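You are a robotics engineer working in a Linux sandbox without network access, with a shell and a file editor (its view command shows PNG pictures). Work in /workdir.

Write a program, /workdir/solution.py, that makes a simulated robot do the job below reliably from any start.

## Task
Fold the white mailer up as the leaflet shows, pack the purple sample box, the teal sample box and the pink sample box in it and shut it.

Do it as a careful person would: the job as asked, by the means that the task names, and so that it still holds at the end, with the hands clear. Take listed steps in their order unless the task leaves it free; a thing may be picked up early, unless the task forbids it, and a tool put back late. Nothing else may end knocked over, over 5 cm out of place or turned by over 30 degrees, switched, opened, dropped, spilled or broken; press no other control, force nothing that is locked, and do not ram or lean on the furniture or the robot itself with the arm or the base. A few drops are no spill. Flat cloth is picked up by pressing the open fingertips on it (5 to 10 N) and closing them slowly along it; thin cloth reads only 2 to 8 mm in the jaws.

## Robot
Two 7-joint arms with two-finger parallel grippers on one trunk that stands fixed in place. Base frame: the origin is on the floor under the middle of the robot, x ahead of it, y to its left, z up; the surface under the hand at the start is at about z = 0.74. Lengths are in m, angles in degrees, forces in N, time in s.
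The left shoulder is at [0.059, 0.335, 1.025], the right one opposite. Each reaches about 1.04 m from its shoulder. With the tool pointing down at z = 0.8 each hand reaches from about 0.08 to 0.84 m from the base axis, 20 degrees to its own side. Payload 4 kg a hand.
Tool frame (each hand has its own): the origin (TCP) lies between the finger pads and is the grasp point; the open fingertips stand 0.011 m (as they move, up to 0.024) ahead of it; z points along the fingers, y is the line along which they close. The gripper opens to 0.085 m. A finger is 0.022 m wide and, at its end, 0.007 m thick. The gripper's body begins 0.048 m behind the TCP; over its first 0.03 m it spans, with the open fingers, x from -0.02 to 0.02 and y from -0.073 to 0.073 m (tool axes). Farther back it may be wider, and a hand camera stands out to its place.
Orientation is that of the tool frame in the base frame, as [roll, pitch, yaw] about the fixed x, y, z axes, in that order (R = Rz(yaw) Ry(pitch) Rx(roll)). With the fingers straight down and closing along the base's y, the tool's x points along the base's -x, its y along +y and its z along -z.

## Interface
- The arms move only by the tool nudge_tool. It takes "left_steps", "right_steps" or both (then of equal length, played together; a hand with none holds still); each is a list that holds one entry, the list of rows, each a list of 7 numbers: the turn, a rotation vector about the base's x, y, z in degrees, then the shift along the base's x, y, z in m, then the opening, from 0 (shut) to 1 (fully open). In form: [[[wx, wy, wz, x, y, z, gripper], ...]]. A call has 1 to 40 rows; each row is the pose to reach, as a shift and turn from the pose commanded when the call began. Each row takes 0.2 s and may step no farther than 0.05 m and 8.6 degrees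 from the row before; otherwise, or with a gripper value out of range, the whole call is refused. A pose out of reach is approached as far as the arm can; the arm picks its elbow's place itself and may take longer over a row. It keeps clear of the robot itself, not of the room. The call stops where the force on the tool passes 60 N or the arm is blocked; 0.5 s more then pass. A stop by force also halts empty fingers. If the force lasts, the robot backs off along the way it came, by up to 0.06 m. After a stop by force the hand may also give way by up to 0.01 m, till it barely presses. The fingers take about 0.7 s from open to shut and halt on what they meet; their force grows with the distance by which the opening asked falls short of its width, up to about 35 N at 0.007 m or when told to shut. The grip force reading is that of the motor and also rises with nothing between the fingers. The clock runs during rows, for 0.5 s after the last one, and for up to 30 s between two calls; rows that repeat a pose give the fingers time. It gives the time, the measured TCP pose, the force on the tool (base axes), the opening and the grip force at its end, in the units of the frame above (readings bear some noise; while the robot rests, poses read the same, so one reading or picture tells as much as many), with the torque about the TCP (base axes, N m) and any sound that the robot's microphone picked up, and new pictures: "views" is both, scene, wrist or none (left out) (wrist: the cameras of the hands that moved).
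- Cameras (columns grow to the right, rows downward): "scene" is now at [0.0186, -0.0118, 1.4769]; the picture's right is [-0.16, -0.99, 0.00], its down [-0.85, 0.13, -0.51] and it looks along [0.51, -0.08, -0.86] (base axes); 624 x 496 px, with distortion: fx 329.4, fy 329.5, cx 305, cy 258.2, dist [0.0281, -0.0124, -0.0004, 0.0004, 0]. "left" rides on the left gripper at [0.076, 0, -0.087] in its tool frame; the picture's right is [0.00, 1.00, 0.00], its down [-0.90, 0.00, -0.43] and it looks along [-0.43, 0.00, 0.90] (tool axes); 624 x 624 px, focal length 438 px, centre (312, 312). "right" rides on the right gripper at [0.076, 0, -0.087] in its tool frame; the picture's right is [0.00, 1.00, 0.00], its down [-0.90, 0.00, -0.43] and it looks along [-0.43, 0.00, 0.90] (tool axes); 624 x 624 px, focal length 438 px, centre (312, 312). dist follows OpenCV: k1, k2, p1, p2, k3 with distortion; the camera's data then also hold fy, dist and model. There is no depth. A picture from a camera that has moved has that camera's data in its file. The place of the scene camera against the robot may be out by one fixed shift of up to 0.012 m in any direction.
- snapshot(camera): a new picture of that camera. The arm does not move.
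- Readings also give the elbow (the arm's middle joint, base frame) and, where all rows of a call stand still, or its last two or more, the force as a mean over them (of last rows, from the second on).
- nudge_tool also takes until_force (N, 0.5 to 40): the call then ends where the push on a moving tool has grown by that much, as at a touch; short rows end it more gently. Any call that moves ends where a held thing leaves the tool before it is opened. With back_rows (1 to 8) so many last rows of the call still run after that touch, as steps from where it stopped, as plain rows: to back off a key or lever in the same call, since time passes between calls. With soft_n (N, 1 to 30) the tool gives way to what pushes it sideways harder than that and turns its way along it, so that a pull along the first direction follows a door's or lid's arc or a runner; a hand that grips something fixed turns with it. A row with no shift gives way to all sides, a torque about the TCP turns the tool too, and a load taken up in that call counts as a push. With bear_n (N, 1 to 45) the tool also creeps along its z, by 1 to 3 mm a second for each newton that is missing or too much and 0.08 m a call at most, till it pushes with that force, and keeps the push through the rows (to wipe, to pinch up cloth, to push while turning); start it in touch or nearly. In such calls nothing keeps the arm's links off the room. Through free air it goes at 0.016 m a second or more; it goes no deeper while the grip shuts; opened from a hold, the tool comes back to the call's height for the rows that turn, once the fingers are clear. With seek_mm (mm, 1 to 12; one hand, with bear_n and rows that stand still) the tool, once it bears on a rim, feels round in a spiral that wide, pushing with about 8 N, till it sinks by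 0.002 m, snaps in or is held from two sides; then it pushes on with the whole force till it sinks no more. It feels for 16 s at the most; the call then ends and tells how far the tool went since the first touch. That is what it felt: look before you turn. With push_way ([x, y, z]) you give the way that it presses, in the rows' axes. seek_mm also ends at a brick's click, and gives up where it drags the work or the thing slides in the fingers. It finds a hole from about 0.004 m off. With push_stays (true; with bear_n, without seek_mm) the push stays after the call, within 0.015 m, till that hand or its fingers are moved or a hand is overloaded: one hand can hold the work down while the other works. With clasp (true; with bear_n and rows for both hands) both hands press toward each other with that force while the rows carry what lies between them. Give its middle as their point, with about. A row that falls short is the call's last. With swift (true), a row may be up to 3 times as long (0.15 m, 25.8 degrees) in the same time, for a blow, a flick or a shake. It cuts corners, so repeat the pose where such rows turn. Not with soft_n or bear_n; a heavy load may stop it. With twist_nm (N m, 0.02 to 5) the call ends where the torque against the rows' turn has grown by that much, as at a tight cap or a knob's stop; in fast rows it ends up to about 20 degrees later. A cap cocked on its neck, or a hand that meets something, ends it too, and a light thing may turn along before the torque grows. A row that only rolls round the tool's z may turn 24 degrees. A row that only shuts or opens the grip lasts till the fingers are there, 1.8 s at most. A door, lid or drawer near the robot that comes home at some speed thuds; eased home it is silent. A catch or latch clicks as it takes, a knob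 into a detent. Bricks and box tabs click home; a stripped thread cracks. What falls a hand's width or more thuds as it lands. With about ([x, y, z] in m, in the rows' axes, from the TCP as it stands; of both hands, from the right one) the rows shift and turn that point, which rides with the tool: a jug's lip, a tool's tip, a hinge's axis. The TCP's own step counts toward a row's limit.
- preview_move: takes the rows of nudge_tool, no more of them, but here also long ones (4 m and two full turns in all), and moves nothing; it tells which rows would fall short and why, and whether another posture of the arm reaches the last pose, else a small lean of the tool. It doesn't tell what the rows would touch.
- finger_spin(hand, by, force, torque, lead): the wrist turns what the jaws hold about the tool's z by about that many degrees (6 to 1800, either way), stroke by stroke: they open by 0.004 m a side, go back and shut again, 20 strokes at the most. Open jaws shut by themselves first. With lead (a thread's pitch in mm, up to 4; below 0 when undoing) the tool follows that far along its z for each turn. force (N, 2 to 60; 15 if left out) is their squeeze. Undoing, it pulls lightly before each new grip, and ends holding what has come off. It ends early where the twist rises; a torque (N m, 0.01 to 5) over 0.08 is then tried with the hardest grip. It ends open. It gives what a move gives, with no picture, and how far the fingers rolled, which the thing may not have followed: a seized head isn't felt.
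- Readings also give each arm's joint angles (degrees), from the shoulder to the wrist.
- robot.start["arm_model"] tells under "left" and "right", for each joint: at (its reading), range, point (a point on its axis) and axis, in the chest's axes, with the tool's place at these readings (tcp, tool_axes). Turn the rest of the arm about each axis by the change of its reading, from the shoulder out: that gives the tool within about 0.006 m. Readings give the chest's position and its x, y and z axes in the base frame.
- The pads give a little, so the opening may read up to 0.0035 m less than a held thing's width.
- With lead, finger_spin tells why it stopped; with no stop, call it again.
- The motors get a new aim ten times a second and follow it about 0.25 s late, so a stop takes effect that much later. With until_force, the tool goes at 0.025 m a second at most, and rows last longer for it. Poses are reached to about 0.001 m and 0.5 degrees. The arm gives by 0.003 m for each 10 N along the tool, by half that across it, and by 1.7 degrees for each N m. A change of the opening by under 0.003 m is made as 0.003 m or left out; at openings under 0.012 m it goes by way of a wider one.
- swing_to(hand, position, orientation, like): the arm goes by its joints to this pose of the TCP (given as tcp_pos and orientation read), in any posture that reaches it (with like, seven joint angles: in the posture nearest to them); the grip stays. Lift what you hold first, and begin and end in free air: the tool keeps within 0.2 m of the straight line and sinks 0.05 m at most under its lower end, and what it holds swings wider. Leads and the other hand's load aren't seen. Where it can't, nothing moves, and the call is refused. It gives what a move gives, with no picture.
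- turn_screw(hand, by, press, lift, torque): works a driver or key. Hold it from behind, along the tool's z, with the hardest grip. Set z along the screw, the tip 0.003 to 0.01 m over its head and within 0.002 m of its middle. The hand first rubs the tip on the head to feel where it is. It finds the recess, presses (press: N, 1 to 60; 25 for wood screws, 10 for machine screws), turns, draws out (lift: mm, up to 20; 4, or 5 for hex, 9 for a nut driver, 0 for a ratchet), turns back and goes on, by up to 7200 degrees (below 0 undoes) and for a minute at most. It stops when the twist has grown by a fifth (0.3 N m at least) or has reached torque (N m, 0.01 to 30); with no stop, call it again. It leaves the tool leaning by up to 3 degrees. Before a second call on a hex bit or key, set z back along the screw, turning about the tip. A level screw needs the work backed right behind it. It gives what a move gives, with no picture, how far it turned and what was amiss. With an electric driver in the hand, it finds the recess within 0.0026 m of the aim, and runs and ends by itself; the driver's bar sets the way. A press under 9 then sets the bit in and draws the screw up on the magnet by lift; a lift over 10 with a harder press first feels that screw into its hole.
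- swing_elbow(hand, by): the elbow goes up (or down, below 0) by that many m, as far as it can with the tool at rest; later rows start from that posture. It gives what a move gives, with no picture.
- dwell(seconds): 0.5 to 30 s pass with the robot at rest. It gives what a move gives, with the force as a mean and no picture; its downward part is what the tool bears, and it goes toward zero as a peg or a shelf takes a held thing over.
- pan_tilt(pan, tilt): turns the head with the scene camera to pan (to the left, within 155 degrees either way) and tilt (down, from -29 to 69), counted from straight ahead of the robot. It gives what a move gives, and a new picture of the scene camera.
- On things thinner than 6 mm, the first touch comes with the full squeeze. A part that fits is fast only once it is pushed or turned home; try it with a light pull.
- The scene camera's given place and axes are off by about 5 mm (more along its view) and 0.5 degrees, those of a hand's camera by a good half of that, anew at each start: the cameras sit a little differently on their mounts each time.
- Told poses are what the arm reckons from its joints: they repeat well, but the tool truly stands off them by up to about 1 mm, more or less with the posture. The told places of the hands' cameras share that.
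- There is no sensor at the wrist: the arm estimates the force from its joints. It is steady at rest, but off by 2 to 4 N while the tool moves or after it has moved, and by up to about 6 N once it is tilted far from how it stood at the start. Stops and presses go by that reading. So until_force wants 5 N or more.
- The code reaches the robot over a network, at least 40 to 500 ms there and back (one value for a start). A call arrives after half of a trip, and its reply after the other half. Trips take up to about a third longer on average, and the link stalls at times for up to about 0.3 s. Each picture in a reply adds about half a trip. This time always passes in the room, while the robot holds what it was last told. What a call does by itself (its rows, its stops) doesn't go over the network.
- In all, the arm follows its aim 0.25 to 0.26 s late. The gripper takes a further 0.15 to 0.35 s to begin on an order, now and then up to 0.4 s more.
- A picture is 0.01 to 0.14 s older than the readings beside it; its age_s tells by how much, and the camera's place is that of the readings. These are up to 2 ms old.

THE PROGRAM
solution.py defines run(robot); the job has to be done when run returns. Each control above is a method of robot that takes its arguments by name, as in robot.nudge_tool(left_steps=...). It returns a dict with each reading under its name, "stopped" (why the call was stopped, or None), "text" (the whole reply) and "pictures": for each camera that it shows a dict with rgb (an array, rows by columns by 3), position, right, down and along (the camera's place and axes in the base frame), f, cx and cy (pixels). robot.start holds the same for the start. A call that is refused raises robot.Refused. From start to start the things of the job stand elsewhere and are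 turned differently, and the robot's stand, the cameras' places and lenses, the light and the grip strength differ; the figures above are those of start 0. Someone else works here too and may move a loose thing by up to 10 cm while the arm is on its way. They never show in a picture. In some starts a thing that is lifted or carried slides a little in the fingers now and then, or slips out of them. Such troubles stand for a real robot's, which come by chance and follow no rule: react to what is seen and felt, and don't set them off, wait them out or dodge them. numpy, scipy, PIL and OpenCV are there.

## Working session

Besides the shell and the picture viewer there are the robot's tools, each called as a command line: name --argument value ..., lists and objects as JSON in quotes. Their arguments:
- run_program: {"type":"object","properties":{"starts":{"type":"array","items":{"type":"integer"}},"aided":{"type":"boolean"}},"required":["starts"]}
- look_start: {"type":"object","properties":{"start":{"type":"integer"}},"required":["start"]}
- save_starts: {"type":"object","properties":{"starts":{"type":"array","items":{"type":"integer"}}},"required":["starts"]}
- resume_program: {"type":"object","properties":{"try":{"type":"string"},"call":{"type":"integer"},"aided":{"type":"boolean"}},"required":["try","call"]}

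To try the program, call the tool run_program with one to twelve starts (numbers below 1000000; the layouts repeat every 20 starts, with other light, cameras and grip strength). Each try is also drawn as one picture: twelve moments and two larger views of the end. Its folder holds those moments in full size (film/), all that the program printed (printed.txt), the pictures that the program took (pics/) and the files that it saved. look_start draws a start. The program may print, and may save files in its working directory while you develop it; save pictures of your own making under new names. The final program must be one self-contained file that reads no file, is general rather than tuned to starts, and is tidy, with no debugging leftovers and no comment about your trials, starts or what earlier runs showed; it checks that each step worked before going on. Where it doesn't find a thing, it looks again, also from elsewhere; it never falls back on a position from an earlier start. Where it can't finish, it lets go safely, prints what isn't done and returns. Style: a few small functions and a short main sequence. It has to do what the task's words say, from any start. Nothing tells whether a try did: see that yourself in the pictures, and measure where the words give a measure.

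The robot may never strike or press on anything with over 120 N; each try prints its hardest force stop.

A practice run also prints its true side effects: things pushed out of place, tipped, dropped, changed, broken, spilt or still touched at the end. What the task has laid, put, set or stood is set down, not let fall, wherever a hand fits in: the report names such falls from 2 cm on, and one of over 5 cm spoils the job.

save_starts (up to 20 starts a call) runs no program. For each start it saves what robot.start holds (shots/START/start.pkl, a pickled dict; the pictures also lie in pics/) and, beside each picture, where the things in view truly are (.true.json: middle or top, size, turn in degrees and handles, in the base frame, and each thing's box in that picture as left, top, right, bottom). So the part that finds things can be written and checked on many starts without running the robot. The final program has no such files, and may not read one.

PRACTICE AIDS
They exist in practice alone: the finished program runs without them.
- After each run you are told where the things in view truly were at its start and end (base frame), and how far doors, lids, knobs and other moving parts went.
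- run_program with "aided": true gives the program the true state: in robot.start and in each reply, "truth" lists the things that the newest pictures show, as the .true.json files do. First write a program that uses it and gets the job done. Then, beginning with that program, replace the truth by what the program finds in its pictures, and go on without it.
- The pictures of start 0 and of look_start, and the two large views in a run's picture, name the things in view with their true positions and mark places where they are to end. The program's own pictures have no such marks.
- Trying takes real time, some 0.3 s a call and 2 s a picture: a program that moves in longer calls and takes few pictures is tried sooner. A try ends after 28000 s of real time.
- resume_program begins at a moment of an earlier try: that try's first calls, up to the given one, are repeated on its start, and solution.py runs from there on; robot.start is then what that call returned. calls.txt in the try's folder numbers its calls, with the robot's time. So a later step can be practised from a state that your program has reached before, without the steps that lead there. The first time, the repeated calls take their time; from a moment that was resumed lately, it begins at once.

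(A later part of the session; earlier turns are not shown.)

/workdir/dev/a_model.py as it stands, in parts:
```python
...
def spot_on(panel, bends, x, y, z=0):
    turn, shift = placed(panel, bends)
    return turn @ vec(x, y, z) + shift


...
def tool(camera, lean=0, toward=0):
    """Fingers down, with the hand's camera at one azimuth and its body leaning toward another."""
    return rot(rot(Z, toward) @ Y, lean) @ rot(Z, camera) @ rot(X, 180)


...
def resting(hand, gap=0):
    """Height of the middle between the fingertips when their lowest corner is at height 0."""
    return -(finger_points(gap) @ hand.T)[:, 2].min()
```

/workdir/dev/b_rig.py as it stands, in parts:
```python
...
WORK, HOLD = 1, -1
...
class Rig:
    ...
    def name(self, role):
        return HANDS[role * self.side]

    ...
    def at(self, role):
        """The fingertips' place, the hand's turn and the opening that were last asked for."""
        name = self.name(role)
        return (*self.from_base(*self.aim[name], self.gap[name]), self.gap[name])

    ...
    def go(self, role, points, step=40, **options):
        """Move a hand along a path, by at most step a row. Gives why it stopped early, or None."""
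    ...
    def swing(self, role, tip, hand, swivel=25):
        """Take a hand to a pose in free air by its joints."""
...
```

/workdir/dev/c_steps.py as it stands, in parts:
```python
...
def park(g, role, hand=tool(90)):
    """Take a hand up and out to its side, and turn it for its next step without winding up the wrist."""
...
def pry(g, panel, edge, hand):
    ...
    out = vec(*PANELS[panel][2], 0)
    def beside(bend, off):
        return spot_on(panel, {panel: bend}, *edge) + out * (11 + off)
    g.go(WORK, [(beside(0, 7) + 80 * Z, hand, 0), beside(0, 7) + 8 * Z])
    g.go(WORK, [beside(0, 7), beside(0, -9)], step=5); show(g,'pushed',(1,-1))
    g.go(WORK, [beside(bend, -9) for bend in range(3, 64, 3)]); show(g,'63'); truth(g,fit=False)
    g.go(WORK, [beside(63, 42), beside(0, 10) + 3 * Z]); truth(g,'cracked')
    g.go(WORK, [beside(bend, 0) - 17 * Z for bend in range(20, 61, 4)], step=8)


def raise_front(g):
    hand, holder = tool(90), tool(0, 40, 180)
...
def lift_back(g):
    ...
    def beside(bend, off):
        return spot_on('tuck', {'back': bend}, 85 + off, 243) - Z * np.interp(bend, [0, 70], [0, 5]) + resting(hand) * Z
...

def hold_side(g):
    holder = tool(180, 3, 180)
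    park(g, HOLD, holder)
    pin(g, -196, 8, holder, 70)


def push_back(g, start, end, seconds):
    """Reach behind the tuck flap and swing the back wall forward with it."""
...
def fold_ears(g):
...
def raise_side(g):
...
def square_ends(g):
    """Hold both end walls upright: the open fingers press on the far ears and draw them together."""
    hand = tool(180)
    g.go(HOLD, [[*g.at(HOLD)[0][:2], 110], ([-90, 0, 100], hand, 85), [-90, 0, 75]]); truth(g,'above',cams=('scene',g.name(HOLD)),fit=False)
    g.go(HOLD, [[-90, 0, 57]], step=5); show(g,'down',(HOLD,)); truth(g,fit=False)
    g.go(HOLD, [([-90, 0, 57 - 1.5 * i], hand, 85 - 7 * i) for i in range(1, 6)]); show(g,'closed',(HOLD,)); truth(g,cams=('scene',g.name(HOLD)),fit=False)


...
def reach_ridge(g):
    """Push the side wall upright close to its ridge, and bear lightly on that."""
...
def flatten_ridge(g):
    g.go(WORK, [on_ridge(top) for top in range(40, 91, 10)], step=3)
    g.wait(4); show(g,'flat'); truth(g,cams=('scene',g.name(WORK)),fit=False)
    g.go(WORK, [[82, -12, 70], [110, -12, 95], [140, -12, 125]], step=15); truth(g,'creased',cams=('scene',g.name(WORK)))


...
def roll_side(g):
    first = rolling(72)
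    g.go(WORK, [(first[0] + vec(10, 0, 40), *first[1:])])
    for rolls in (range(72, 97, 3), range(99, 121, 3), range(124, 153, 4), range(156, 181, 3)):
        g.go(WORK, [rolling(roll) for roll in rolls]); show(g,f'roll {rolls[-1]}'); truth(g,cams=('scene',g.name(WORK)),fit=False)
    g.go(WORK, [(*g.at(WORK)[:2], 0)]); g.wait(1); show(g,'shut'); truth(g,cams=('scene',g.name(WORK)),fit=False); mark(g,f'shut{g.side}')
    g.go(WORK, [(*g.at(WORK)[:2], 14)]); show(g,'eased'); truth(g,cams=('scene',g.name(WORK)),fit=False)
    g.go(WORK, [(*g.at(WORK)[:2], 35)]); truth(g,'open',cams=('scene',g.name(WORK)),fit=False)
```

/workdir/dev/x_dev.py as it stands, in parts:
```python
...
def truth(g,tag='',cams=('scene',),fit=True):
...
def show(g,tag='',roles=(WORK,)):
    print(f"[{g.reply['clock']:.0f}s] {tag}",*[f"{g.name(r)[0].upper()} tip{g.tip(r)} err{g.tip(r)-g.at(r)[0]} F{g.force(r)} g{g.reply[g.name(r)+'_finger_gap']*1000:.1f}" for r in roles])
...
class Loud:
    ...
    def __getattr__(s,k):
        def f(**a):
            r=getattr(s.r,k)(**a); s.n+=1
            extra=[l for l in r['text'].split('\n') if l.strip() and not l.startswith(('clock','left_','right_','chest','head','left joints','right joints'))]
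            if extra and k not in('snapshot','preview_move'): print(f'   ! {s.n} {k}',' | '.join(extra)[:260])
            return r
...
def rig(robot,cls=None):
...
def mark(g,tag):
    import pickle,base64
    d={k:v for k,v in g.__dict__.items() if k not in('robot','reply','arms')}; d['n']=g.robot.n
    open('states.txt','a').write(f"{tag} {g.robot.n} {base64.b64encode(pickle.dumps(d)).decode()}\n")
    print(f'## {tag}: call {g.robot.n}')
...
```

```bash
cd /workdir && sed -n 60,120p runs/033_start19/printed.txt; grep -n "pushed L\|\] 90 L" runs/0*/printed.txt; ls runs/033_start19 runs/033_start19/film; ls start0/pics
```

```text
  T  [510.4  63.7 -91.1] z741 t0 front=81 LFE=87 RFE=143 RI=5 RO=97 RT=80
  T creased [503.4  64.8 -90. ] z742 t0 front=88 LFE=87 RFE=86 RI=22 RO=55 RT=46
## creased: call 131
[295s] roll 96 R tip[100.   -8.8  71.1] err[ 0.1  1.1 -0.4] F[0.9 0.6 2.2] g69.6
  T  [500.9  64.7 -89.3] z741 t0 front=91 LFE=86 RFE=88 RI=31 RO=71 RT=61
[298s] roll 120 R tip[70.3 -9.7 45.9] err[0.2 0.8 0.3] F[ 0.3 -1.9  1.2] g51.5
  T  [499.4  64.7 -89.3] z741 t0 front=91 LFE=85 RFE=89 RI=40 RO=88 RT=76
[301s] roll 152 R tip[ 74.8 -12.2  29.9] err[-0.2 -0.4  0.4] F[-0.6 -1.5  0.9] g30.1
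  T  [498.6  65.  -88.9] z741 t0 front=91 LFE=85 RFE=90 RI=52 RO=90 RT=98
[304s] roll 180 R tip[ 81.8 -11.4  27.3] err[-3.3  0.6  5.1] F[-4.  -3.3 11.3] g18.9
  T  [498.8  64.  -88.9] z741 t0 front=91 LFE=82 RFE=90 RI=83 RO=89 RT=84
[307s] shut R tip[ 82.8 -11.6  27.9] err[-2.4  0.4  5.7] F[-3.1 -3.2 12.7] g17.3
  T  [498.8  64.  -88.9] z741 t0 front=91 LFE=82 RFE=90 RI=90 RO=89 RT=79
## shut1: call 148
[310s] eased R tip[ 85.5 -12.3  21.3] err[ 0.4 -0.3 -0.8] F[-0.6 -1.2  0.4] g14.1
  T  [498.4  65.  -89.3] z741 t0 front=91 LFE=80 RFE=90 RI=103 RO=90 RT=76
  T open [498.4  65.  -89.3] z741 t0 front=91 LFE=80 RFE=90 RI=102 RO=90 RT=77
## side1: call 154
runs/008_start19/printed.txt:9:[62s] 90 L tip[-19.5  63.4   9.5] err[ 0.5  1.4 10.5] F[-2.2 -3.5 19.5] g85.6 R tip[ 44.8 -69.1  42.1] err[-0.2 -0.6  0.1] F[-1.3 -0.1  1.3] g0.0
runs/010_start19/printed.txt:2:[36s] pushed L tip[-9.5 65.1  9.3] err[ 0.5  3.1 13.3] F[-3.9 -0.9 24.1] g85.6 R tip[  30.6 -120.8    0. ] err[ 0.6 -8.3  0. ] F[  0.4 -11.4   3.6] g0.0
runs/014_start19/printed.txt:3:[27s] pushed L tip[-29.9 -25.2   7.3] err[ 0.1 -0.2  8.8] F[-3.8 -4.6 19.2] g0.0 R tip[111.3 222.9   0.1] err[0.7 1.  0.1] F[-2.1  1.6  0. ] g0.0
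runs/015_start19/printed.txt:8:[75s] pushed L tip[123.4 212.8   2.3] err[4.4 4.3 2.3] F[ 4.8  5.9 -0.3] g0.0 R tip[-134.     0.7    6.4] err[ 1.   0.7 12.6] F[ 0.6 -4.  22.5] g85.6
runs/017_start19/printed.txt:12:[82s] pushed L tip[119.7 215.7   3.8] err[3.7 6.7 3.8] F[2.4 9.9 0.5] g0.0 R tip[35.9  8.2  7.1] err[ 0.9  0.2 13.5] F[-2.8 -4.8 22.7] g51.5
runs/018_start19/printed.txt:2:[92s] pushed L tip[ 72.6 242.5   2.2] err[-0.4 -0.5  1.3] F[2.2 1.5 2.4] g0.0 R tip[-12.3  22.4   6.7] err[-2.3  0.4 14.1] F[-5.9 -4.9 22.6] g86.4
runs/019_start19/printed.txt:3:[92s] pushed L tip[ 78.8 244.2   1. ] err[5.8 1.2 0.1] F[8.2 2.6 0.2] g0.0 R tip[-9.4 26.5  3.2] err[ 1.4  2.5 18.2] F[-3.6 -4.5 27.2] g86.4
runs/020_start19/printed.txt:3:[95s] pushed L tip[ 80.2 244.9   1. ] err[ 6.2  1.9 -0. ] F[7.2 2.1 0.8] g0.0 R tip[-9.5 -9.7  2.6] err[ 1.3  2.5 19.6] F[-3.1 -5.  30.6] g86.1
runs/020_start19/printed.txt:4:[105s] 90 L tip[ 81.2  62.7 182.6] err[ 7.2  1.4 -1.4] F[11.3  0.5 -1.4] g0.0
runs/022_start19/printed.txt:6:[211s] pushed L tip[229.4  -9.   -0.6] err[ 8.4  1.  -0.6] F[13.6 -2.1  3.8] g0.0 R tip[-196.8    9.1    2.4] err[-0.4  1.6  9.8] F[-1.9 -3.6 18.6] g72.3
runs/022_start19/printed.txt:9:[222s] 90 L tip[100.3  -9.4 120. ] err[-0.4  0.6 -1.3] F[ 1.  -0.9 -1.1] g0.0
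runs/023_start19/printed.txt:4:[217s] pushed L tip[230.5 -11.6  -0.6] err[ 9.5  0.4 -0.6] F[16.3  0.6  2.9] g0.0 R tip[-44.6  -9.5   3.8] err[ 0.6  0.5 17.8] F[-5.6 -9.1 31.8] g0.0
runs/024_start19/printed.txt:4:[217s] pushed L tip[230.4 -11.6  -0.6] err[ 8.4  0.4 -0.6] F[14.7  0.8  2.5] g0.0 R tip[-44.6  -9.5   3.8] err[ 0.6  0.5 17.8] F[-5.6 -9.1 31.8] g0.0
runs/027_start19/printed.txt:13:[80s] pushed L tip[ 80.7 244.4   2. ] err[6.7 1.4 1. ] F[ 7.9  1.1 -0.9] g0.0 R tip[ -9.6 -13.7   2.6] err[ 1.1  1.1 19.6] F[-5.4 -5.6 34. ] g86.1
runs/027_start19/printed.txt:14:[88s] 90 L tip[ 81.9  63.3 184.5] err[7.9 2.  0.6] F[11.1  2.   1.1] g0.0
runs/033_start19/printed.txt:12:[84s] pushed L tip[ 80.1 244.2   2.2] err[6.1 1.2 1.2] F[7.2 0.7 1.5] g0.0 R tip[ -8.7 -12.5   2.4] err[ 1.7  1.9 19.4] F[-4.5 -4.5 32.7] g86.1
runs/033_start19/printed.txt:13:[92s] 90 L tip[ 74.2  60.5 184.3] err[ 0.2 -0.8  0.4] F[ 1.9 -1.2  0.2] g0.0
runs/033_start19:
calls.txt
film
film.png
pics
printed.txt
solution.py
states.txt

runs/033_start19/film:
00_0s.png
01_33s.png
02_70s.png
03_102s.png
04_135s.png
05_170s.png
06_223s.png
07_264s.png
08_278s.png
09_295s.png
10_307s.png
11_312s.png
000_left.json
000_left.png
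000_right.json
000_right.png
000_scene.json
000_scene.png
```

View /workdir/start0/pics/000_scene.png

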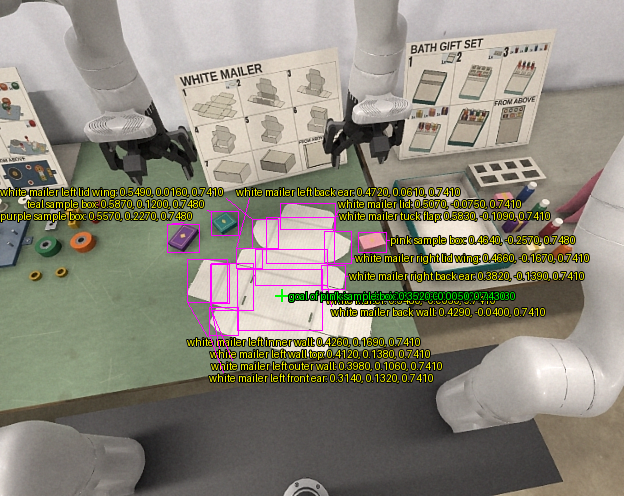

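```bash
cd /workdir && python3 - <<'EOF'
import re
s=open('dev/c_steps.py').read()
old=s[s.index("    def beside(bend, off):\n        return spot_on('tuck'"):s.index("def hold_side")]
new='''    def beside(bend, off):
        return spot_on('tuck', {'back': bend}, 85 + off, 243) - Z * np.interp(bend, [0, 8, 70], [2.5, 1, 5]) + resting(hand) * Z
    g.go(WORK, [(beside(0, 7) + 80 * Z, hand, 0), beside(0, 7) + 8 * Z])
    g.go(WORK, [beside(0, 7), beside(0, -12)], step=4); show(g,'pushed',(1,-1))
    g.go(WORK, [beside(bend, -12) for bend in np.arange(0.5, 8.1, 0.5)]); show(g,'8'); truth(g,fit=False)
    g.go(WORK, [beside(bend, -12) for bend in [*range(9, 20, 2), *range(20, 91, 3)]]); show(g,'90'); truth(g,fit=False)
    g.go(WORK, [beside(bend, -12) for bend in range(85, 54, -5)] + [beside(55, 50)]); truth(g,'released')


'''
s=s.replace(old,new)
s=s.replace("""    g.go(WORK, [(*g.at(WORK)[:2], 35)]); truth(g,'open',cams=('scene',g.name(WORK)),fit=False)
""","""    g.go(WORK, [(*g.at(WORK)[:2], 45)]); truth(g,'open',cams=('scene',g.name(WORK)),fit=False)
    g.go(WORK, [g.at(WORK)[0] + 90 * Z], step=20); truth(g,'up',cams=('scene',g.name(WORK)),fit=False)
""")
open('dev/c_steps.py','w').write(s)
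EOF
cat > dev/e.py <<'EOF'
def run(robot):
    g=rig(robot)
    for role in (WORK,HOLD): g.swing(role,[role*230,-10,190],tool(90))
    raise_front(g); mark(g,'front')
    park(g,WORK); park(g,HOLD)
    g.side=-1
    lift_back(g); mark(g,'lifted')
    hold_side(g); push_back(g,30,144,5); mark(g,'back')
    fold_ears(g); mark(g,'ears1')
    park(g,WORK); park(g,HOLD); g.side=1
    hold_side(g); park(g,WORK,tool(0)); fold_ears(g); push_back(g,42,96,1); mark(g,'ears2')
    raise_side(g); mark(g,'raised1')
    park(g,WORK); park(g,HOLD); g.side=-1
    raise_side(g); mark(g,'raised2')
    reach_ridge(g); mark(g,'ridge'); square_ends(g); mark(g,'walls'); flatten_ridge(g); mark(g,'creased')
    roll_side(g); mark(g,'side1')
    g.go(HOLD,[(*g.at(HOLD)[:2],60)]); park(g,HOLD); park(g,WORK); truth(g,'free',cams=('scene','left','right')); mark(g,'free1')
EOF
echo 'STATE=""' > dev/state.py; dev/mk dev/e.py
```

```text
(no output)
```

run_program --starts '[19]' --aided true

```text
start 19: the program ran to its end; ended at 377 s after 185 calls; force stops 0; side effects: none; picture: runs/034_start19/film.png
truly, at the start (base frame, m): white mailer middle [0.503, 0.064, 0.741], turned -90.0 degrees; purple sample box middle [0.577, 0.346, 0.748], turned -86.0 degrees; white mailer inside top [0.507, 0.064, 0.743], turned -90.0 degrees; teal sample box middle [0.703, 0.358, 0.748], turned 169.0 degrees; pink sample box middle [0.738, -0.131, 0.748], turned 98.0 degrees; white mailer right front ear middle [0.415, -0.045, 0.741], turned to -0.0 degrees (shut 90.0, open 0.0); white mailer right outer wall middle [0.502, -0.056, 0.741], turned to -0.0 degrees (shut 90.0, open 0.0); white mailer right wall top middle [0.501, -0.091, 0.741], turned to 0.0 degrees (shut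 90.0, open 0.0); white mailer right inner wall middle [0.501, -0.125, 0.741], turned to 0.0 degrees (shut 90.0, open 0.0); white mailer front wall middle [0.415, 0.065, 0.741], turned to 0.0 degrees (shut 90.0, open 0.0); white mailer right back ear middle [0.588, -0.046, 0.741], turned to 0.0 degrees (shut 90.0, open 0.0); roller bush middle [0.65, 0.57, 0.745], turned -90.0 degrees; white mailer back wall middle [0.591, 0.064, 0.741], turned to -0.0 degrees (shut 90.0, open 0.0); pinch roller middle [0.73, 0.53, 0.751], turned -90.0 degrees; roller bush middle [0.65, 0.63, 0.745], turned -90.0 degrees; white mailer left inner wall middle [0.504, 0.253, 0.741], turned to 0.0 degrees (shut 90.0, open 0.0)
truly, at the end (base frame, m): white mailer middle [0.515, 0.086, 0.741], turned -94.0 degrees; purple sample box middle [0.577, 0.346, 0.748], turned -86.0 degrees; white mailer inside top [0.519, 0.086, 0.743], turned -94.0 degrees; teal sample box middle [0.703, 0.358, 0.748], turned 169.0 degrees; pink sample box middle [0.738, -0.131, 0.748], turned 98.0 degrees; white mailer right inner wall middle [0.503, -0.094, 0.776], turned to 27.9 degrees (shut 90.0, open 0.0); white mailer left wall top middle [0.523, 0.212, 0.795], turned to 40.1 degrees (shut 90.0, open 0.0); white mailer left lid wing middle [0.606, 0.18, 0.856], turned to 0.2 degrees (shut 90.0, open 0.0); white mailer right lid wing middle [0.593, -0.02, 0.856], turned to -1.5 degrees (shut 90.0, open 0.0); white mailer left inner wall middle [0.521, 0.184, 0.81], turned to 64.6 degrees (shut 90.0, open 0.0); white mailer right wall top middle [0.505, -0.067, 0.755], turned to 0.8 degrees (shut 90.0, open 0.0); white mailer left outer wall middle [0.522, 0.193, 0.767], turned to 52.5 degrees (shut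 90.0, open 0.0); white mailer right front ear middle [0.47, -0.004, 0.775], turned to 70.7 degrees (shut 90.0, open 0.0); white mailer left front ear middle [0.484, 0.174, 0.775], turned to 87.2 degrees (shut 90.0, open 0.0); white mailer right back ear middle [0.548, -0.005, 0.777], turned to 82.2 degrees (shut 90.0, open 0.0); white mailer right outer wall middle [0.507, -0.033, 0.748], turned to 11.5 degrees (shut 90.0, open 0.0)
truly, parts that move: white mailer right front ear turns from 90 (shut) to 0 (open) degrees: -0 at the start, -3.9 to 148.1 on the way, 70.7 at the end; white mailer right outer wall turns from 90 (shut) to 0 (open) degrees: -0 at the start, -0.4 to 90.8 on the way, 11.5 at the end; white mailer right wall top turns from 90 (shut) to 0 (open) degrees: 0 at the start, -0.2 to 11.1 on the way, 0.8 at the end; white mailer right inner wall turns from 90 (shut) to 0 (open) degrees: 0 at the start, 0 to 61.3 on the way, 27.9 at the end; white mailer front wall turns from 90 (shut) to 0 (open) degrees: 0 at the start, 0 to 136.7 on the way, 80.2 at the end; white mailer right back ear turns from 90 (shut) to 0 (open) degrees: 0 at the start, -2.1 to 148.1 on the way, 82.2 at the end; white mailer back wall turns from 90 (shut) to 0 (open) degrees: -0 at the start, -0 to 92.4 on the way, 76.5 at the end; white mailer left inner wall turns from 90 (shut) to 0 (open) degrees: 0 at the start, -0.2 to 110.9 on the way, 64.6 at the end
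k=76 front=75 LI=29 LO=49 RBE=81 RFE=68 RI=34 RO=32 RT=2
## raised2: call 134
[322s] ridge L tip[ 81.7 -11.   72.1] err[-1.5  1.   3.5] F[ 2.  -0.7  5.8] g0.0
  T  [514.3  86.1 -93.7] z741 t0 front=75 LBE=102 LFE=102 LI=67 LO=93 LT=16 RBE=81 RFE=68 RI=34 RO=32 RT=2
## ridge: call 137
  T above [514.  86. -94.] z741 t0 LBE=102 LFE=101 LI=70 LO=93 LT=16 RBE=81 RFE=69 RI=29 RO=38
[327s] down R tip[-89.5   1.8  64.1] err[0.5 1.8 7.1] F[-1.  -1.1  9.3] g86.7
  T  [514.  86. -94.] z741 t0 LBE=102 LFE=104 LI=70 LO=93 LT=16 RBE=81 RFE=70 RI=29 RO=36
[330s] closed R tip[-88.8   2.   59.5] err[ 1.2  2.  10. ] F[-2.2 -1.3 14.8] g49.6
  T  [514.  86. -94.] z741 t0 LBE=94 LFE=94 LI=70 LO=90 LT=19 RBE=83 RFE=71
## walls: call 145
[338s] flat L tip[ 79.4 -10.7  66.7] err[ 2.9  1.3 16.5] F[ 10.1 -10.   32.7] g0.0
  T  [514.  86. -94.] z741 t0 LBE=90 LFE=90 LI=31 LO=90 LT=70 RBE=83 RFE=71 RO=4
  T creased [514.3  86.  -94. ] z741 t0 back=91 LI=39 LT=39 lid=-9 RBE=83 RFE=71 RI=28
## creased: call 152
[348s] roll 96 L tip[ 99.5 -10.1  71.2] err[-0.4 -0.2 -0.3] F[ 1.3 -0.2 -0.8] g70.4
  T  [514.3  86.  -94. ] z741 t0 LBE=88 LFE=90 LI=48 LO=69 LT=48 RBE=83 RFE=71 RI=28
[350s] roll 120 L tip[71.  -9.8 46.1] err[0.9 0.8 0.4] F[4.4 0.6 0.1] g52.0
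  T  [514.3  86.  -94. ] z741 t0 front=92 LBE=89 LFE=89 LI=62 LO=80 LT=58 RBE=83 RFE=71 RO=3
[353s] roll 152 L tip[ 75.2 -10.8  30.4] err[0.3 1.  0.9] F[3.5 0.3 3.1] g30.7
  T  [514.3  85.8 -94. ] z741 t0 front=91 LBE=89 LFE=90 LI=80 LO=88 LT=70 RBE=84 RFE=72 RO=4
[356s] roll 180 L tip[ 84.5 -11.4  24.3] err[-0.6  0.6  2.1] F[ 1.8 -0.8  5.7] g10.9
  T  [514.3  85.8 -94. ] z741 t0 front=91 LBE=90 LFE=90 LI=109 LO=90 LT=69 RBE=84 RFE=72 RI=28 RO=4
[360s] shut L tip[ 85.2 -11.5  24.1] err[0.1 0.5 1.9] F[ 4.1 -0.4  4. ] g9.1
  T  [514.6  85.8 -94. ] z741 t0 front=91 LBE=90 LFE=90 LI=111 LO=90 LT=69 RBE=84 RFE=72 RI=28 RO=4
## shut-1: call 169
[362s] eased L tip[ 84.9 -12.2  21.7] err[-0.2 -0.2 -0.4] F[ 0.6 -1.1 -0.2] g14.4
  T  [514.6  86.  -94. ] z742 t0 front=91 LBE=90 LFE=90 LI=110 LO=90 LT=66 RBE=84 RFE=72 RI=28 RO=4
  T open [514.8  86.  -94. ] z741 t0 front=91 LBE=89 LFE=89 LI=97 LO=88 LT=61 RBE=84 RFE=72 RI=28 RO=4
  T up [515.  86. -94.] z742 t0 LBE=87 LFE=89 LI=65 LO=53 LT=40 RBE=84 RFE=72
## side1: call 178
   ! 180 nudge_tool stopped in row 3 (right hand): the held thing left the tool; the commanded pose is now the measured one
  T free [515.  86. -94.] z741 t0 LFE=87 LI=65 LO=52 LT=40 RBE=82 RFE=71 RI=28 RO=12
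## free1: call 185
```

```bash
cd /workdir && sed -n 8,75p runs/034_start19/printed.txt
```

```text
  T  [505.2  63.6 -90. ] z741 t0 front=137 LFE=-4 RFE=-4
  T front [505.2  63.6 -90. ] z741 t0 front=80
## front: call 20
  T pinned [504.6  64.  -90. ] z741 t0 front=80
[83s] pushed L tip[ 79.9 244.1  -0.3] err[6.9 1.1 1.3] F[7.8 1.8 1. ] g0.0 R tip[ -8.9 -13.5   2.4] err[ 1.5  0.9 19.4] F[-6.2 -6.6 34. ] g86.1
[87s] 8 L tip[ 78.6 241.8  25. ] err[ 5.6  0.4 -0.9] F[ 6.8 -0.1 -1.3] g0.0
  T  [506.2  64.  -91.1] z741 t0 back=5 front=80 lid=4
[94s] 90 L tip[ 80.4  62.2 182.5] err[ 7.4  1.  -1.4] F[11.2  1.3 -1.2] g0.0
  T  [507.6  63.2 -92.2] z742 t0 back=84 front=80 lid=8
  T released [507.6  63.2 -92.2] z741 t0 back=33 front=80
## lifted: call 36
  T pinned [507.3  63.  -92.2] z742 t0 front=80
[123s] over L tip[ 50.1 -92.8 116.2] err[ 0.1  0.3 -0.1] F[1.4 0.  0.5] g0.0
  T  [507.3  63.  -92.2] z742 t0 front=80 lid=11 RBE=-2
  T back [507.4  63.1 -92.2] z742 t0 back=76 front=80
## back: call 47
[143s] right back ear L tip[53.  28.6 10. ] err[ 0.3 -0.1  0.1] F[ 1.2 -0.5 -0.4] g0.0
  T  [506.8  63.2 -91.8] z742 t0 back=74 front=80 LBE=148
  T released [506.9  63.6 -91.8] z742 t0 LBE=87
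[161s] right front ear L tip[ 58.4 -26.3   9.4] err[-0.3 -0.4  0.2] F[ 1.6 -0.2  0.5] g0.0
  T  [508.4  63.6 -92.2] z742 t0 back=58 front=76 LBE=87 LFE=149
  T released [508.3  63.7 -92.2] z742 t0 LBE=87 LFE=87
## ears1: call 65
   ! 67 nudge_tool stopped in row 3 (right hand): the held thing left the tool; the commanded pose is now the measured one
  T pinned [508.4  63.7 -92.2] z742 t0 back=58 front=74 LBE=87 LFE=87
[200s] right back ear R tip[53.6 29.1  9.6] err[ 0.9  0.4 -0.3] F[-0.3 -1.7  0.8] g0.0
  T  [507.8  63.6 -92.2] z742 t0 back=74 front=74 LBE=87 LFE=87 RBE=148
  T released [508.   63.3 -92.2] z742 t0 LBE=86 LFE=87 RBE=87
[217s] right front ear R tip[ 59.1 -25.6   8.7] err[ 0.4  0.3 -0.4] F[ 0.1  1.1 -1. ] g0.0
  T  [509.6  63.2 -92.2] z742 t0 back=59 front=77 LBE=86 LFE=87 RBE=87 RFE=148
  T released [509.7  63.3 -92.2] z742 t0 LBE=86 LFE=87 RBE=87 RFE=86
[228s] over R tip[ 49.3  53.1 190.6] err[-0.7  0.4 -0. ] F[-2.6  0.7 -1.7] g0.0
  T  [509.8  63.3 -92.2] z742 t0 back=92 LBE=86 LFE=87 lid=3 RBE=87 RFE=86
  T back [509.7  63.2 -92.2] z742 t0 back=77 front=75 LBE=86 LFE=87 RBE=87
## ears2: call 97
   ! 99 nudge_tool stopped in row 3 (left hand): the held thing left the tool; the commanded pose is now the measured one
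  T pinned [509.7  63.2 -92.2] z741 t0 back=77 front=75 LBE=86 LFE=87 RBE=87 RFE=86
[246s] pushed R tip[229.9 -12.2  -0.1] err[ 7.9 -0.2 -0.1] F[ 9.7 -2.2  2.6] g0.0 L tip[-44.5  -9.5   3.4] err[ 0.5  0.5 17.5] F[-5.  -8.9 33.6] g0.0
[251s] 63 R tip[190.8 -11.9  58.7] err[1.2 0.1 2.8] F[ 4.5 -0.8  4.3] g0.0
  T  [510.   63.4 -92.2] z741 t0 back=77 front=75 LBE=86 LFE=87 RBE=87 RFE=86 RI=61 RT=8
  T cracked [510.2  63.4 -92.2] z741 t0 back=77 front=75 LBE=86 LFE=87 RI=28
  T outer [510.6  63.  -92.2] z741 t0 back=77 front=75 LBE=86 LFE=87 RBE=92 RFE=92 RI=55 RO=91 RT=11
  T rest [510.6  63.  -92.2] z741 t0 back=77 front=75 LBE=86 LFE=87 RI=29 RO=50
## raised1: call 115
  T pinned [512.   85.  -93.3] z741 t0 back=76 front=75 LBE=86 LFE=87 RBE=82 RFE=69 RI=34 RO=32 RT=2
[293s] pushed L tip[230.4 -11.9   0.1] err[8.4 0.1 0.1] F[12.6 -0.1  0.4] g0.0 R tip[-67.3  -8.6   3.9] err[-0.   0.7 18. ] F[-4.7 -8.2 32.5] g0.0
[298s] 63 L tip[191.6 -11.9  58.5] err[2.  0.1 2.6] F[ 5.  -1.6  4. ] g0.0
  T  [512.4  85.  -93.3] z741 t0 back=76 front=75 LBE=86 LFE=87 LI=59 LT=10 RBE=81 RFE=68 RI=34 RO=32 RT=2
  T cracked [512.6  85.2 -93.3] z741 t0 back=76 front=75 LI=26 RBE=81 RFE=68 RI=34 RO=32 RT=2
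  T outer [513.6  85.8 -93.7] z741 t0 back=76 front=75 LFE=91 LI=55 LO=91 LT=11 RBE=81 RFE=68 RI=34 RO=32 RT=2
  T rest [513.6  85.8 -93.7] z741 t0 back=76 front=75 LI=29 LO=49 RBE=81 RFE=68 RI=34 RO=32 RT=2
## raised2: call 134
[322s] ridge L tip[ 81.7 -11.   72.1] err[-1.5  1.   3.5] F[ 2.  -0.7  5.8] g0.0
  T  [514.3  86.1 -93.7] z741 t0 front=75 LBE=102 LFE=102 LI=67 LO=93 LT=16 RBE=81 RFE=68 RI=34 RO=32 RT=2
## ridge: call 137
  T above [514.  86. -94.] z741 t0 LBE=102 LFE=101 LI=70 LO=93 LT=16 RBE=81 RFE=69 RI=29 RO=38
[327s] down R tip[-89.5   1.8  64.1] err[0.5 1.8 7.1] F[-1.  -1.1  9.3] g86.7
  T  [514.  86. -94.] z741 t0 LBE=102 LFE=104 LI=70 LO=93 LT=16 RBE=81 RFE=70 RI=29 RO=36
[330s] closed R tip[-88.8   2.   59.5] err[ 1.2  2.  10. ] F[-2.2 -1.3 14.8] g49.6
  T  [514.  86. -94.] z741 t0 LBE=94 LFE=94 LI=70 LO=90 LT=19 RBE=83 RFE=71
## walls: call 145
[338s] flat L tip[ 79.4 -10.7  66.7] err[ 2.9  1.3 16.5] F[ 10.1 -10.   32.7] g0.0
  T  [514.  86. -94.] z741 t0 LBE=90 LFE=90 LI=31 LO=90 LT=70 RBE=83 RFE=71 RO=4
  T creased [514.3  86.  -94. ] z741 t0 back=91 LI=39 LT=39 lid=-9 RBE=83 RFE=71 RI=28
## creased: call 152
[348s] roll 96 L tip[ 99.5 -10.1  71.2] err[-0.4 -0.2 -0.3] F[ 1.3 -0.2 -0.8] g70.4
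  T  [514.3  86.  -94. ] z741 t0 LBE=88 LFE=90 LI=48 LO=69 LT=48 RBE=83 RFE=71 RI=28
[350s] roll 120 L tip[71.  -9.8 46.1] err[0.9 0.8 0.4] F[4.4 0.6 0.1] g52.0
```

```bash
cd /workdir && for r in 024 025 026 029 030 031; do echo "== $r"; grep -n -A1 "shut\|press\|down\|pull" runs/${r}_*/printed.txt | grep -v "^--" | cut -c1-200 | tail -14; done; tail -8 runs/033_start19/calls.txt | cut -c1-300
```

```text
== 024
28:[252s] shut L tip[75.7 -9.4 32.4] err[-9.2  2.6 12.6] F[-6.1 -5.6 22.6] g32.3
29-  T  [512.8  66.6 -91.1] z741 t0 back=75 front=73 LBE=90 LFE=89 LI=116 LO=90 LT=31
== 025
== 026
== 029
2:[288s] down R tip[ 84.6 -12.8  25.5] err[-0.2 -0.4 10.7] F[ 1.5 -3.8 17.7] g9.1
3-  T  [511.2  64.  -90.7] z741 t0 back=88 front=91 LBE=76 LFE=78 RBE=90 RFE=90 RI=120 RO=90 RT=59
4:[289s] down R tip[ 84.6 -12.7  25.4] err[-0.2 -0.3 15.6] F[ 4.1 -7.3 28.9] g9.1
5-  T  [511.2  64.  -90.7] z741 t0 back=88 front=91 LBE=76 LFE=78 RBE=90 RFE=90 RI=120 RO=90 RT=60
6:[291s] down R tip[ 84.6 -12.6  25.3] err[-0.3 -0.2 20.5] F[  6.1 -10.   38.2] g9.1
7-  T  [511.2  64.  -90.7] z741 t0 back=88 front=91 LBE=76 LFE=78 RBE=90 RFE=90 RI=120 RO=90 RT=60
8:[293s] down R tip[ 84.5 -11.9  25.3] err[-0.3  0.4 25.5] F[  8.  -12.3  45.5] g9.1
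9-  T  [511.4  64.2 -90.7] z741 t0 back=88 front=91 LBE=76 LFE=78 RBE=90 RFE=90 RI=119 RO=90 RT=61
== 030
5:[293s] down 24 R tip[84.2 10.2 25.6] err[-0.8  0.2  1.6] F[ 1.2 -1.   5.3] g14.7
6-  T  [518.6  62.8 -87.1] z741 t0 back=84 front=91 LBE=76 LFE=74 RBE=90 RFE=90 RI=123 RO=90 RT=49
7:[295s] down 18 R tip[84.1 10.6 20.5] err[-0.9  0.6  2.5] F[ 0.7 -0.5  4.7] g14.7
8-  T  [518.6  63.  -87.1] z741 t0 back=84 front=91 LBE=76 LFE=74 RBE=90 RFE=90 RI=123 RO=90 RT=50
9:[297s] down 13 R tip[84.4 10.6 15.9] err[-0.6  0.6  2.9] F[ 2.5 -2.7  5.8] g14.7
10-  T  [518.6  63.  -87.1] z741 t0 back=84 front=91 LBE=76 LFE=74 RBE=90 RFE=90 RI=123 RO=90 RT=51
11:[298s] down 8 R tip[84.2 10.  12.5] err[-0.8  0.   4.5] F[ 4.1 -3.9  8.8] g14.7
12-  T  [518.6  63.  -87.1] z741 t0 back=84 front=91 LBE=76 LFE=75 RBE=90 RFE=90 RI=122 RO=90 RT=52
13:[300s] down 3 R tip[84.  10.  11.9] err[-1.   0.   8.9] F[ 5.9 -6.2 18. ] g14.7
14-  T  [518.6  63.  -87.1] z741 t0 back=84 front=91 LBE=76 LFE=75 RBE=90 RFE=90 RI=121 RO=90 RT=53
15:[302s] down -2 R tip[83.9  9.9 11.3] err[-1.1 -0.1 13.3] F[ 7.3 -8.2 26.1] g15.2
16-  T  [518.6  63.  -87.1] z741 t0 back=84 front=91 LBE=76 LFE=75 RBE=90 RFE=90 RI=119 RO=90 RT=56
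17:[306s] shut R tip[85.2 10.9 10.7] err[ 0.2  0.9 12.7] F[ 4.3 -3.7 20. ] g9.6
18-  T  [522.2  63.6 -88.9] z742 t0 back=84 front=91 LBE=76 LFE=76 RBE=90 RFE=90 RI=119 RO=90 RT=60
== 031
4:[296s] down 5 R tip[84.  10.4 11.8] err[-1.   0.4  6.8] F[ 2.2 -4.5 14.4] g16.8
5-  T  [517.6  61.  -87.1] z741 t0 back=84 front=91 LBE=76 LFE=74 RBE=90 RFE=90 RI=122 RO=90 RT=50
6:[298s] down -6 R tip[83.8 10.2 11.2] err[-1.2  0.2 17.2] F[ 4.5 -9.6 33. ] g17.6
7-  T  [517.6  61.  -87.1] z741 t0 back=84 front=91 LBE=76 LFE=75 RBE=90 RFE=90 RI=117 RO=90 RT=55
8:[300s] down -12 R tip[83.5 10.2 10.4] err[-1.5  0.2 22.4] F[  6.4 -12.6  44. ] g17.9
9-  T  [517.6  61.  -87.1] z741 t0 back=84 front=91 LBE=76 LFE=75 RBE=90 RFE=90 RI=112 RO=90 RT=60
10:[301s] down -17 R tip[83.2 10.3  9.8] err[-1.8  0.3 26.8] F[  8.  -14.1  50.8] g18.4
11-  T  [517.8  61.2 -87.1] z741 t0 back=84 front=91 LBE=76 LFE=75 RBE=90 RFE=90 RI=106 RO=90 RT=65
12:[305s] shut R tip[84.2 12.1  9. ] err[-0.8  2.1 26. ] F[11.8 -4.8 49.5] g9.9
13-  T  [519.2  64.6 -86.3] z741 t0 back=83 front=91 LBE=76 LFE=78 RBE=90 RFE=90 RI=106 RO=90 RT=74
16:[312s] shut R tip[83.9 12.1  9.8] err[-1.1  2.1 26.8] F[-0.2  0.4  1.7] g9.1
17-  T  [519.6  65.  -87.1] z742 t0 back=83 front=91 LBE=76 LFE=78 RBE=90 RFE=90 RI=108 RO=90 RT=73
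147 307.3 s snapshot
148 307.6 s snapshot
149 309.9 s nudge_tool
150 310.1 s snapshot
151 310.3 s snapshot
152 311.8 s nudge_tool
153 312.0 s snapshot
154 312.3 s snapshot
```

```bash
cd /workdir && dev/res 033 shut1 && cat > dev/e.py <<'EOF'
def run(robot):
    g=rig(robot)
    W=('scene',g.name(WORK))
    g.go(WORK, [(*g.at(WORK)[:2], 14)]); show(g,'eased'); print(g.reply['text']); print(list(g.reply)); truth(g,cams=W,fit=False)
    g.go(WORK, [(*g.at(WORK)[:2], 45)]); g.go(WORK, [g.at(WORK)[0] + 70 * Z], step=20); truth(g,'up',cams=W,fit=False)
    g.go(WORK, [([82,-10,90],tool(90),0)])
    for z in (62,56,50,46):
        g.go(WORK, [[82,-10,z]],step=4); show(g,'press'); print([l for l in g.reply['text'].split('\n') if not l.startswith(('left_','right_','chest','head','clock'))]); truth(g,cams=W,fit=False)
    g.go(WORK, [[82,-10,120]]); truth(g,cams=W,fit=False)
EOF
dev/mk dev/e.py
```

```text
shut1 148
```

resume_program --try "033_start19" --call 148 --aided true

```text
start 19: the program ran to its end; ended at 325 s after 24 calls; force stops 0; side effects: mailer left front ear is still touched; picture: runs/035_start19/film.png
truly, at the start (base frame, m): white mailer middle [0.503, 0.064, 0.741], turned -90.0 degrees; purple sample box middle [0.577, 0.346, 0.748], turned -86.0 degrees; white mailer inside top [0.507, 0.064, 0.743], turned -90.0 degrees; teal sample box middle [0.703, 0.358, 0.748], turned 169.0 degrees; pink sample box middle [0.738, -0.131, 0.748], turned 98.0 degrees; white mailer right front ear middle [0.415, -0.045, 0.741], turned to -0.0 degrees (shut 90.0, open 0.0); white mailer right outer wall middle [0.502, -0.056, 0.741], turned to -0.0 degrees (shut 90.0, open 0.0); white mailer right wall top middle [0.501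, -0.091, 0.741], turned to 0.0 degrees (shut 90.0, open 0.0); white mailer right inner wall middle [0.501, -0.125, 0.741], turned to 0.0 degrees (shut 90.0, open 0.0); white mailer front wall middle [0.415, 0.065, 0.741], turned to 0.0 degrees (shut 90.0, open 0.0); white mailer right back ear middle [0.588, -0.046, 0.741], turned to 0.0 degrees (shut 90.0, open 0.0); roller bush middle [0.65, 0.57, 0.745], turned -90.0 degrees; white mailer back wall middle [0.591, 0.064, 0.741], turned to -0.0 degrees (shut 90.0, open 0.0); pinch roller middle [0.73, 0.53, 0.751], turned -90.0 degrees; roller bush middle [0.65, 0.63, 0.745], turned -90.0 degrees; white mailer left inner wall middle [0.504, 0.253, 0.741], turned to 0.0 degrees (shut 90.0, open 0.0)
truly, at the end (base frame, m): white mailer middle [0.498, 0.065, 0.741], turned -89.0 degrees; purple sample box middle [0.577, 0.346, 0.748], turned -86.0 degrees; white mailer inside top [0.502, 0.065, 0.743], turned -89.0 degrees; teal sample box middle [0.703, 0.358, 0.748], turned 169.0 degrees; pink sample box middle [0.738, -0.131, 0.748], turned 98.0 degrees; white mailer left front ear middle [0.465, 0.154, 0.771], turned to 80.0 degrees (shut 90.0, open 0.0); white mailer left outer wall middle [0.496, 0.185, 0.742], turned to 0.4 degrees (shut 90.0, open 0.0); white mailer right wall top middle [0.5, -0.02, 0.804], turned to 93.6 degrees (shut 90.0, open 0.0); white mailer left wall top middle [0.495, 0.22, 0.742], turned to -0.2 degrees (shut 90.0, open 0.0); white mailer left back ear middle [0.583, 0.177, 0.742], turned to 0.5 degrees (shut 90.0, open 0.0); white mailer right outer wall middle [0.5, -0.023, 0.773], turned to 89.6 degrees (shut 90.0, open 0.0); white mailer right inner wall middle [0.5, -0.016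, 0.773], turned to 85.7 degrees (shut 90.0, open 0.0); white mailer front wall middle [0.442, 0.064, 0.773], turned to 91.2 degrees (shut 90.0, open 0.0); white mailer left inner wall middle [0.495, 0.254, 0.742], turned to -0.1 degrees (shut 90.0, open 0.0); white mailer back wall middle [0.586, 0.067, 0.742], turned to 0.0 degrees (shut 90.0, open 0.0); white mailer right back ear middle [0.587, -0.043, 0.742], turned to 0.2 degrees (shut 90.0, open 0.0)
truly, parts that move: white mailer right front ear turns from 90 (shut) to 0 (open) degrees: -0 at the start, -3.1 to 148.2 on the way, 89.5 at the end; white mailer right outer wall turns from 90 (shut) to 0 (open) degrees: -0 at the start, -0.1 to 97.6 on the way, 89.6 at the end; white mailer right wall top turns from 90 (shut) to 0 (open) degrees: 0 at the start, -0.3 to 98.5 on the way, 93.6 at the end; white mailer right inner wall turns from 90 (shut) to 0 (open) degrees: 0 at the start, 0 to 102.2 on the way, 85.7 at the end; white mailer front wall turns from 90 (shut) to 0 (open) degrees: 0 at the start, 0 to 136.2 on the way, 91.2 at the end; white mailer right back ear turns from 90 (shut) to 0 (open) degrees: 0 at the start, 0 to 0.2 on the way, 0.2 at the end; white mailer back wall turns from 90 (shut) to 0 (open) degrees: -0 at the start, -0 to -0 on the way, 0 at the end; white mailer left inner wall turns from 90 (shut) to 0 (open) degrees: 0 at the start, -0.1 to 0.1 on the way, -0.1 at the end
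.8  64.  -88.9] z741 t0 front=91 LFE=82 RI=90 RO=89 RT=79
[310s] eased R tip[84.7 -9.1 22.1] err[ 0.5 -0.1 -0. ] F[-0.9 -1.3  2. ] g14.1
clock: 310.2
left_tcp_pos: [0.5119, 0.1535, 0.811]
left_orientation: [-179.8, 0.0, 89.0]
left_wrist_force: [1.1, 1.5, 2.5]
left_ft_torque: [-0.3, 0.2, -0.04]
left_finger_gap: 0.0499
left_finger_force: 0.1
left_joint angles: [31.7, 40.3, 16.6, 97.0, -15.1, 45.1, -97.1]
left_elbow: [0.296, 0.1911, 1.3448]
right_tcp_pos: [0.4829, -0.0209, 0.7851]
right_orientation: [-179.7, -20.2, -0.3]
right_wrist_force: [-1.3, 0.9, 2.0]
right_ft_torque: [-0.12, 0.05, -0.06]
right_finger_gap: 0.0141
right_finger_force: 0.0
right_joint angles: [61.4, 42.8, 25.8, 107.9, -11.5, 17.6, -33.9]
right_elbow: [0.203, -0.08, 1.3309]
right joints allow a turn about the tool's z of: [190.0, -280.0]
chest position: [0.0001, 0.0001, 1.0248]
chest axes: [[1.0, 0.0, 0.0], [0.0, 1.0, 0.0], [0.0, 0.0, 1.0]]
head pan, tilt: [9.8, 51.9]
['stopped', 'text', 'clock', 'left_tcp_pos', 'left_orientation', 'left_wrist_force', 'left_ft_torque', 'left_finger_gap', 'left_finger_force', 'left_joint angles', 'left_elbow', 'right_tcp_pos', 'right_orientation', 'right_wrist_force', 'right_ft_torque', 'right_finger_gap', 'right_finger_force', 'right_joint angles', 'right_elbow', "right joints allow a turn about the tool's z of", 'chest position', 'chest axes', 'head pan, tilt', 'truth', 'pictures']
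  T  [498.4  65.  -88.9] z741 t0 front=91 LFE=80 RI=102 RO=90 RT=77
  T up [498.4  65.  -88.9] z741 t0 front=91 LFE=80 RI=102 RO=90 RT=78
   ! 158 nudge_tool heard: click, click
[318s] press R tip[81.2 -9.9 66. ] err[-0.8  0.1  4. ] F[-1.1 -1.6  9.5] g0.0
["right joints allow a turn about the tool's z of: [180.0, -250.0]", 'heard: click, click']
  T  [498.4  65.  -88.9] z741 t0 front=91 RI=99 RO=90 RT=81
[319s] press R tip[81.  -9.9 65.3] err[-1.   0.1  9.3] F[ 0.2 -4.6 17.9] g0.0
["right joints allow a turn about the tool's z of: [180.0, -250.0]"]
  T  [498.4  65.  -88.9] z741 t0 front=91 RI=92 RO=90 RT=88
[321s] press R tip[81.1 -9.9 64.8] err[-0.9  0.1 14.8] F[ 0.6 -7.3 26.7] g0.0
["right joints allow a turn about the tool's z of: [180.0, -250.0]"]
  T  [498.4  65.  -88.9] z741 t0 front=91 RI=86 RO=90 RT=94
[322s] press R tip[81.  -9.9 64.7] err[-1.   0.1 18.7] F[ 2.1 -9.4 34. ] g0.0
["right joints allow a turn about the tool's z of: [180.0, -250.0]"]
  T  [498.4  65.  -88.9] z741 t0 front=91 RI=86 RO=90 RT=94
  T  [498.4  65.  -88.9] z741 t0 front=91 LFE=80 RI=86 RO=90 RT=94
```

```bash
cd /workdir && dev/res 034 shut-1 && sed -i "s/'head','left joints','right joints'))\]/'head','left joints','right joints','left joint','right joint'))]/" dev/x_dev.py && cat > dev/e.py <<'EOF'
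def run(robot):
    g=rig(robot)
    W=('scene',g.name(WORK))
    g.go(WORK, [(*g.at(WORK)[:2], 14)]); show(g,'eased'); truth(g,cams=W,fit=False)
    p=g.at(WORK)[0]
    for z in (14,8,3,-2,-7,-11):
        g.go(WORK, [[*p[:2],z]],step=4); show(g,'press'); truth(g,cams=W,fit=False)
    g.go(WORK, [[*p[:2],20]]);g.go(WORK, [(*g.at(WORK)[:2], 45)]); truth(g,cams=W,fit=False)
    g.go(WORK, [g.at(WORK)[0] + 70 * Z], step=20); truth(g,'up',cams=W,fit=False)
EOF
dev/mk dev/e.py
```

```text
shut-1 169
```

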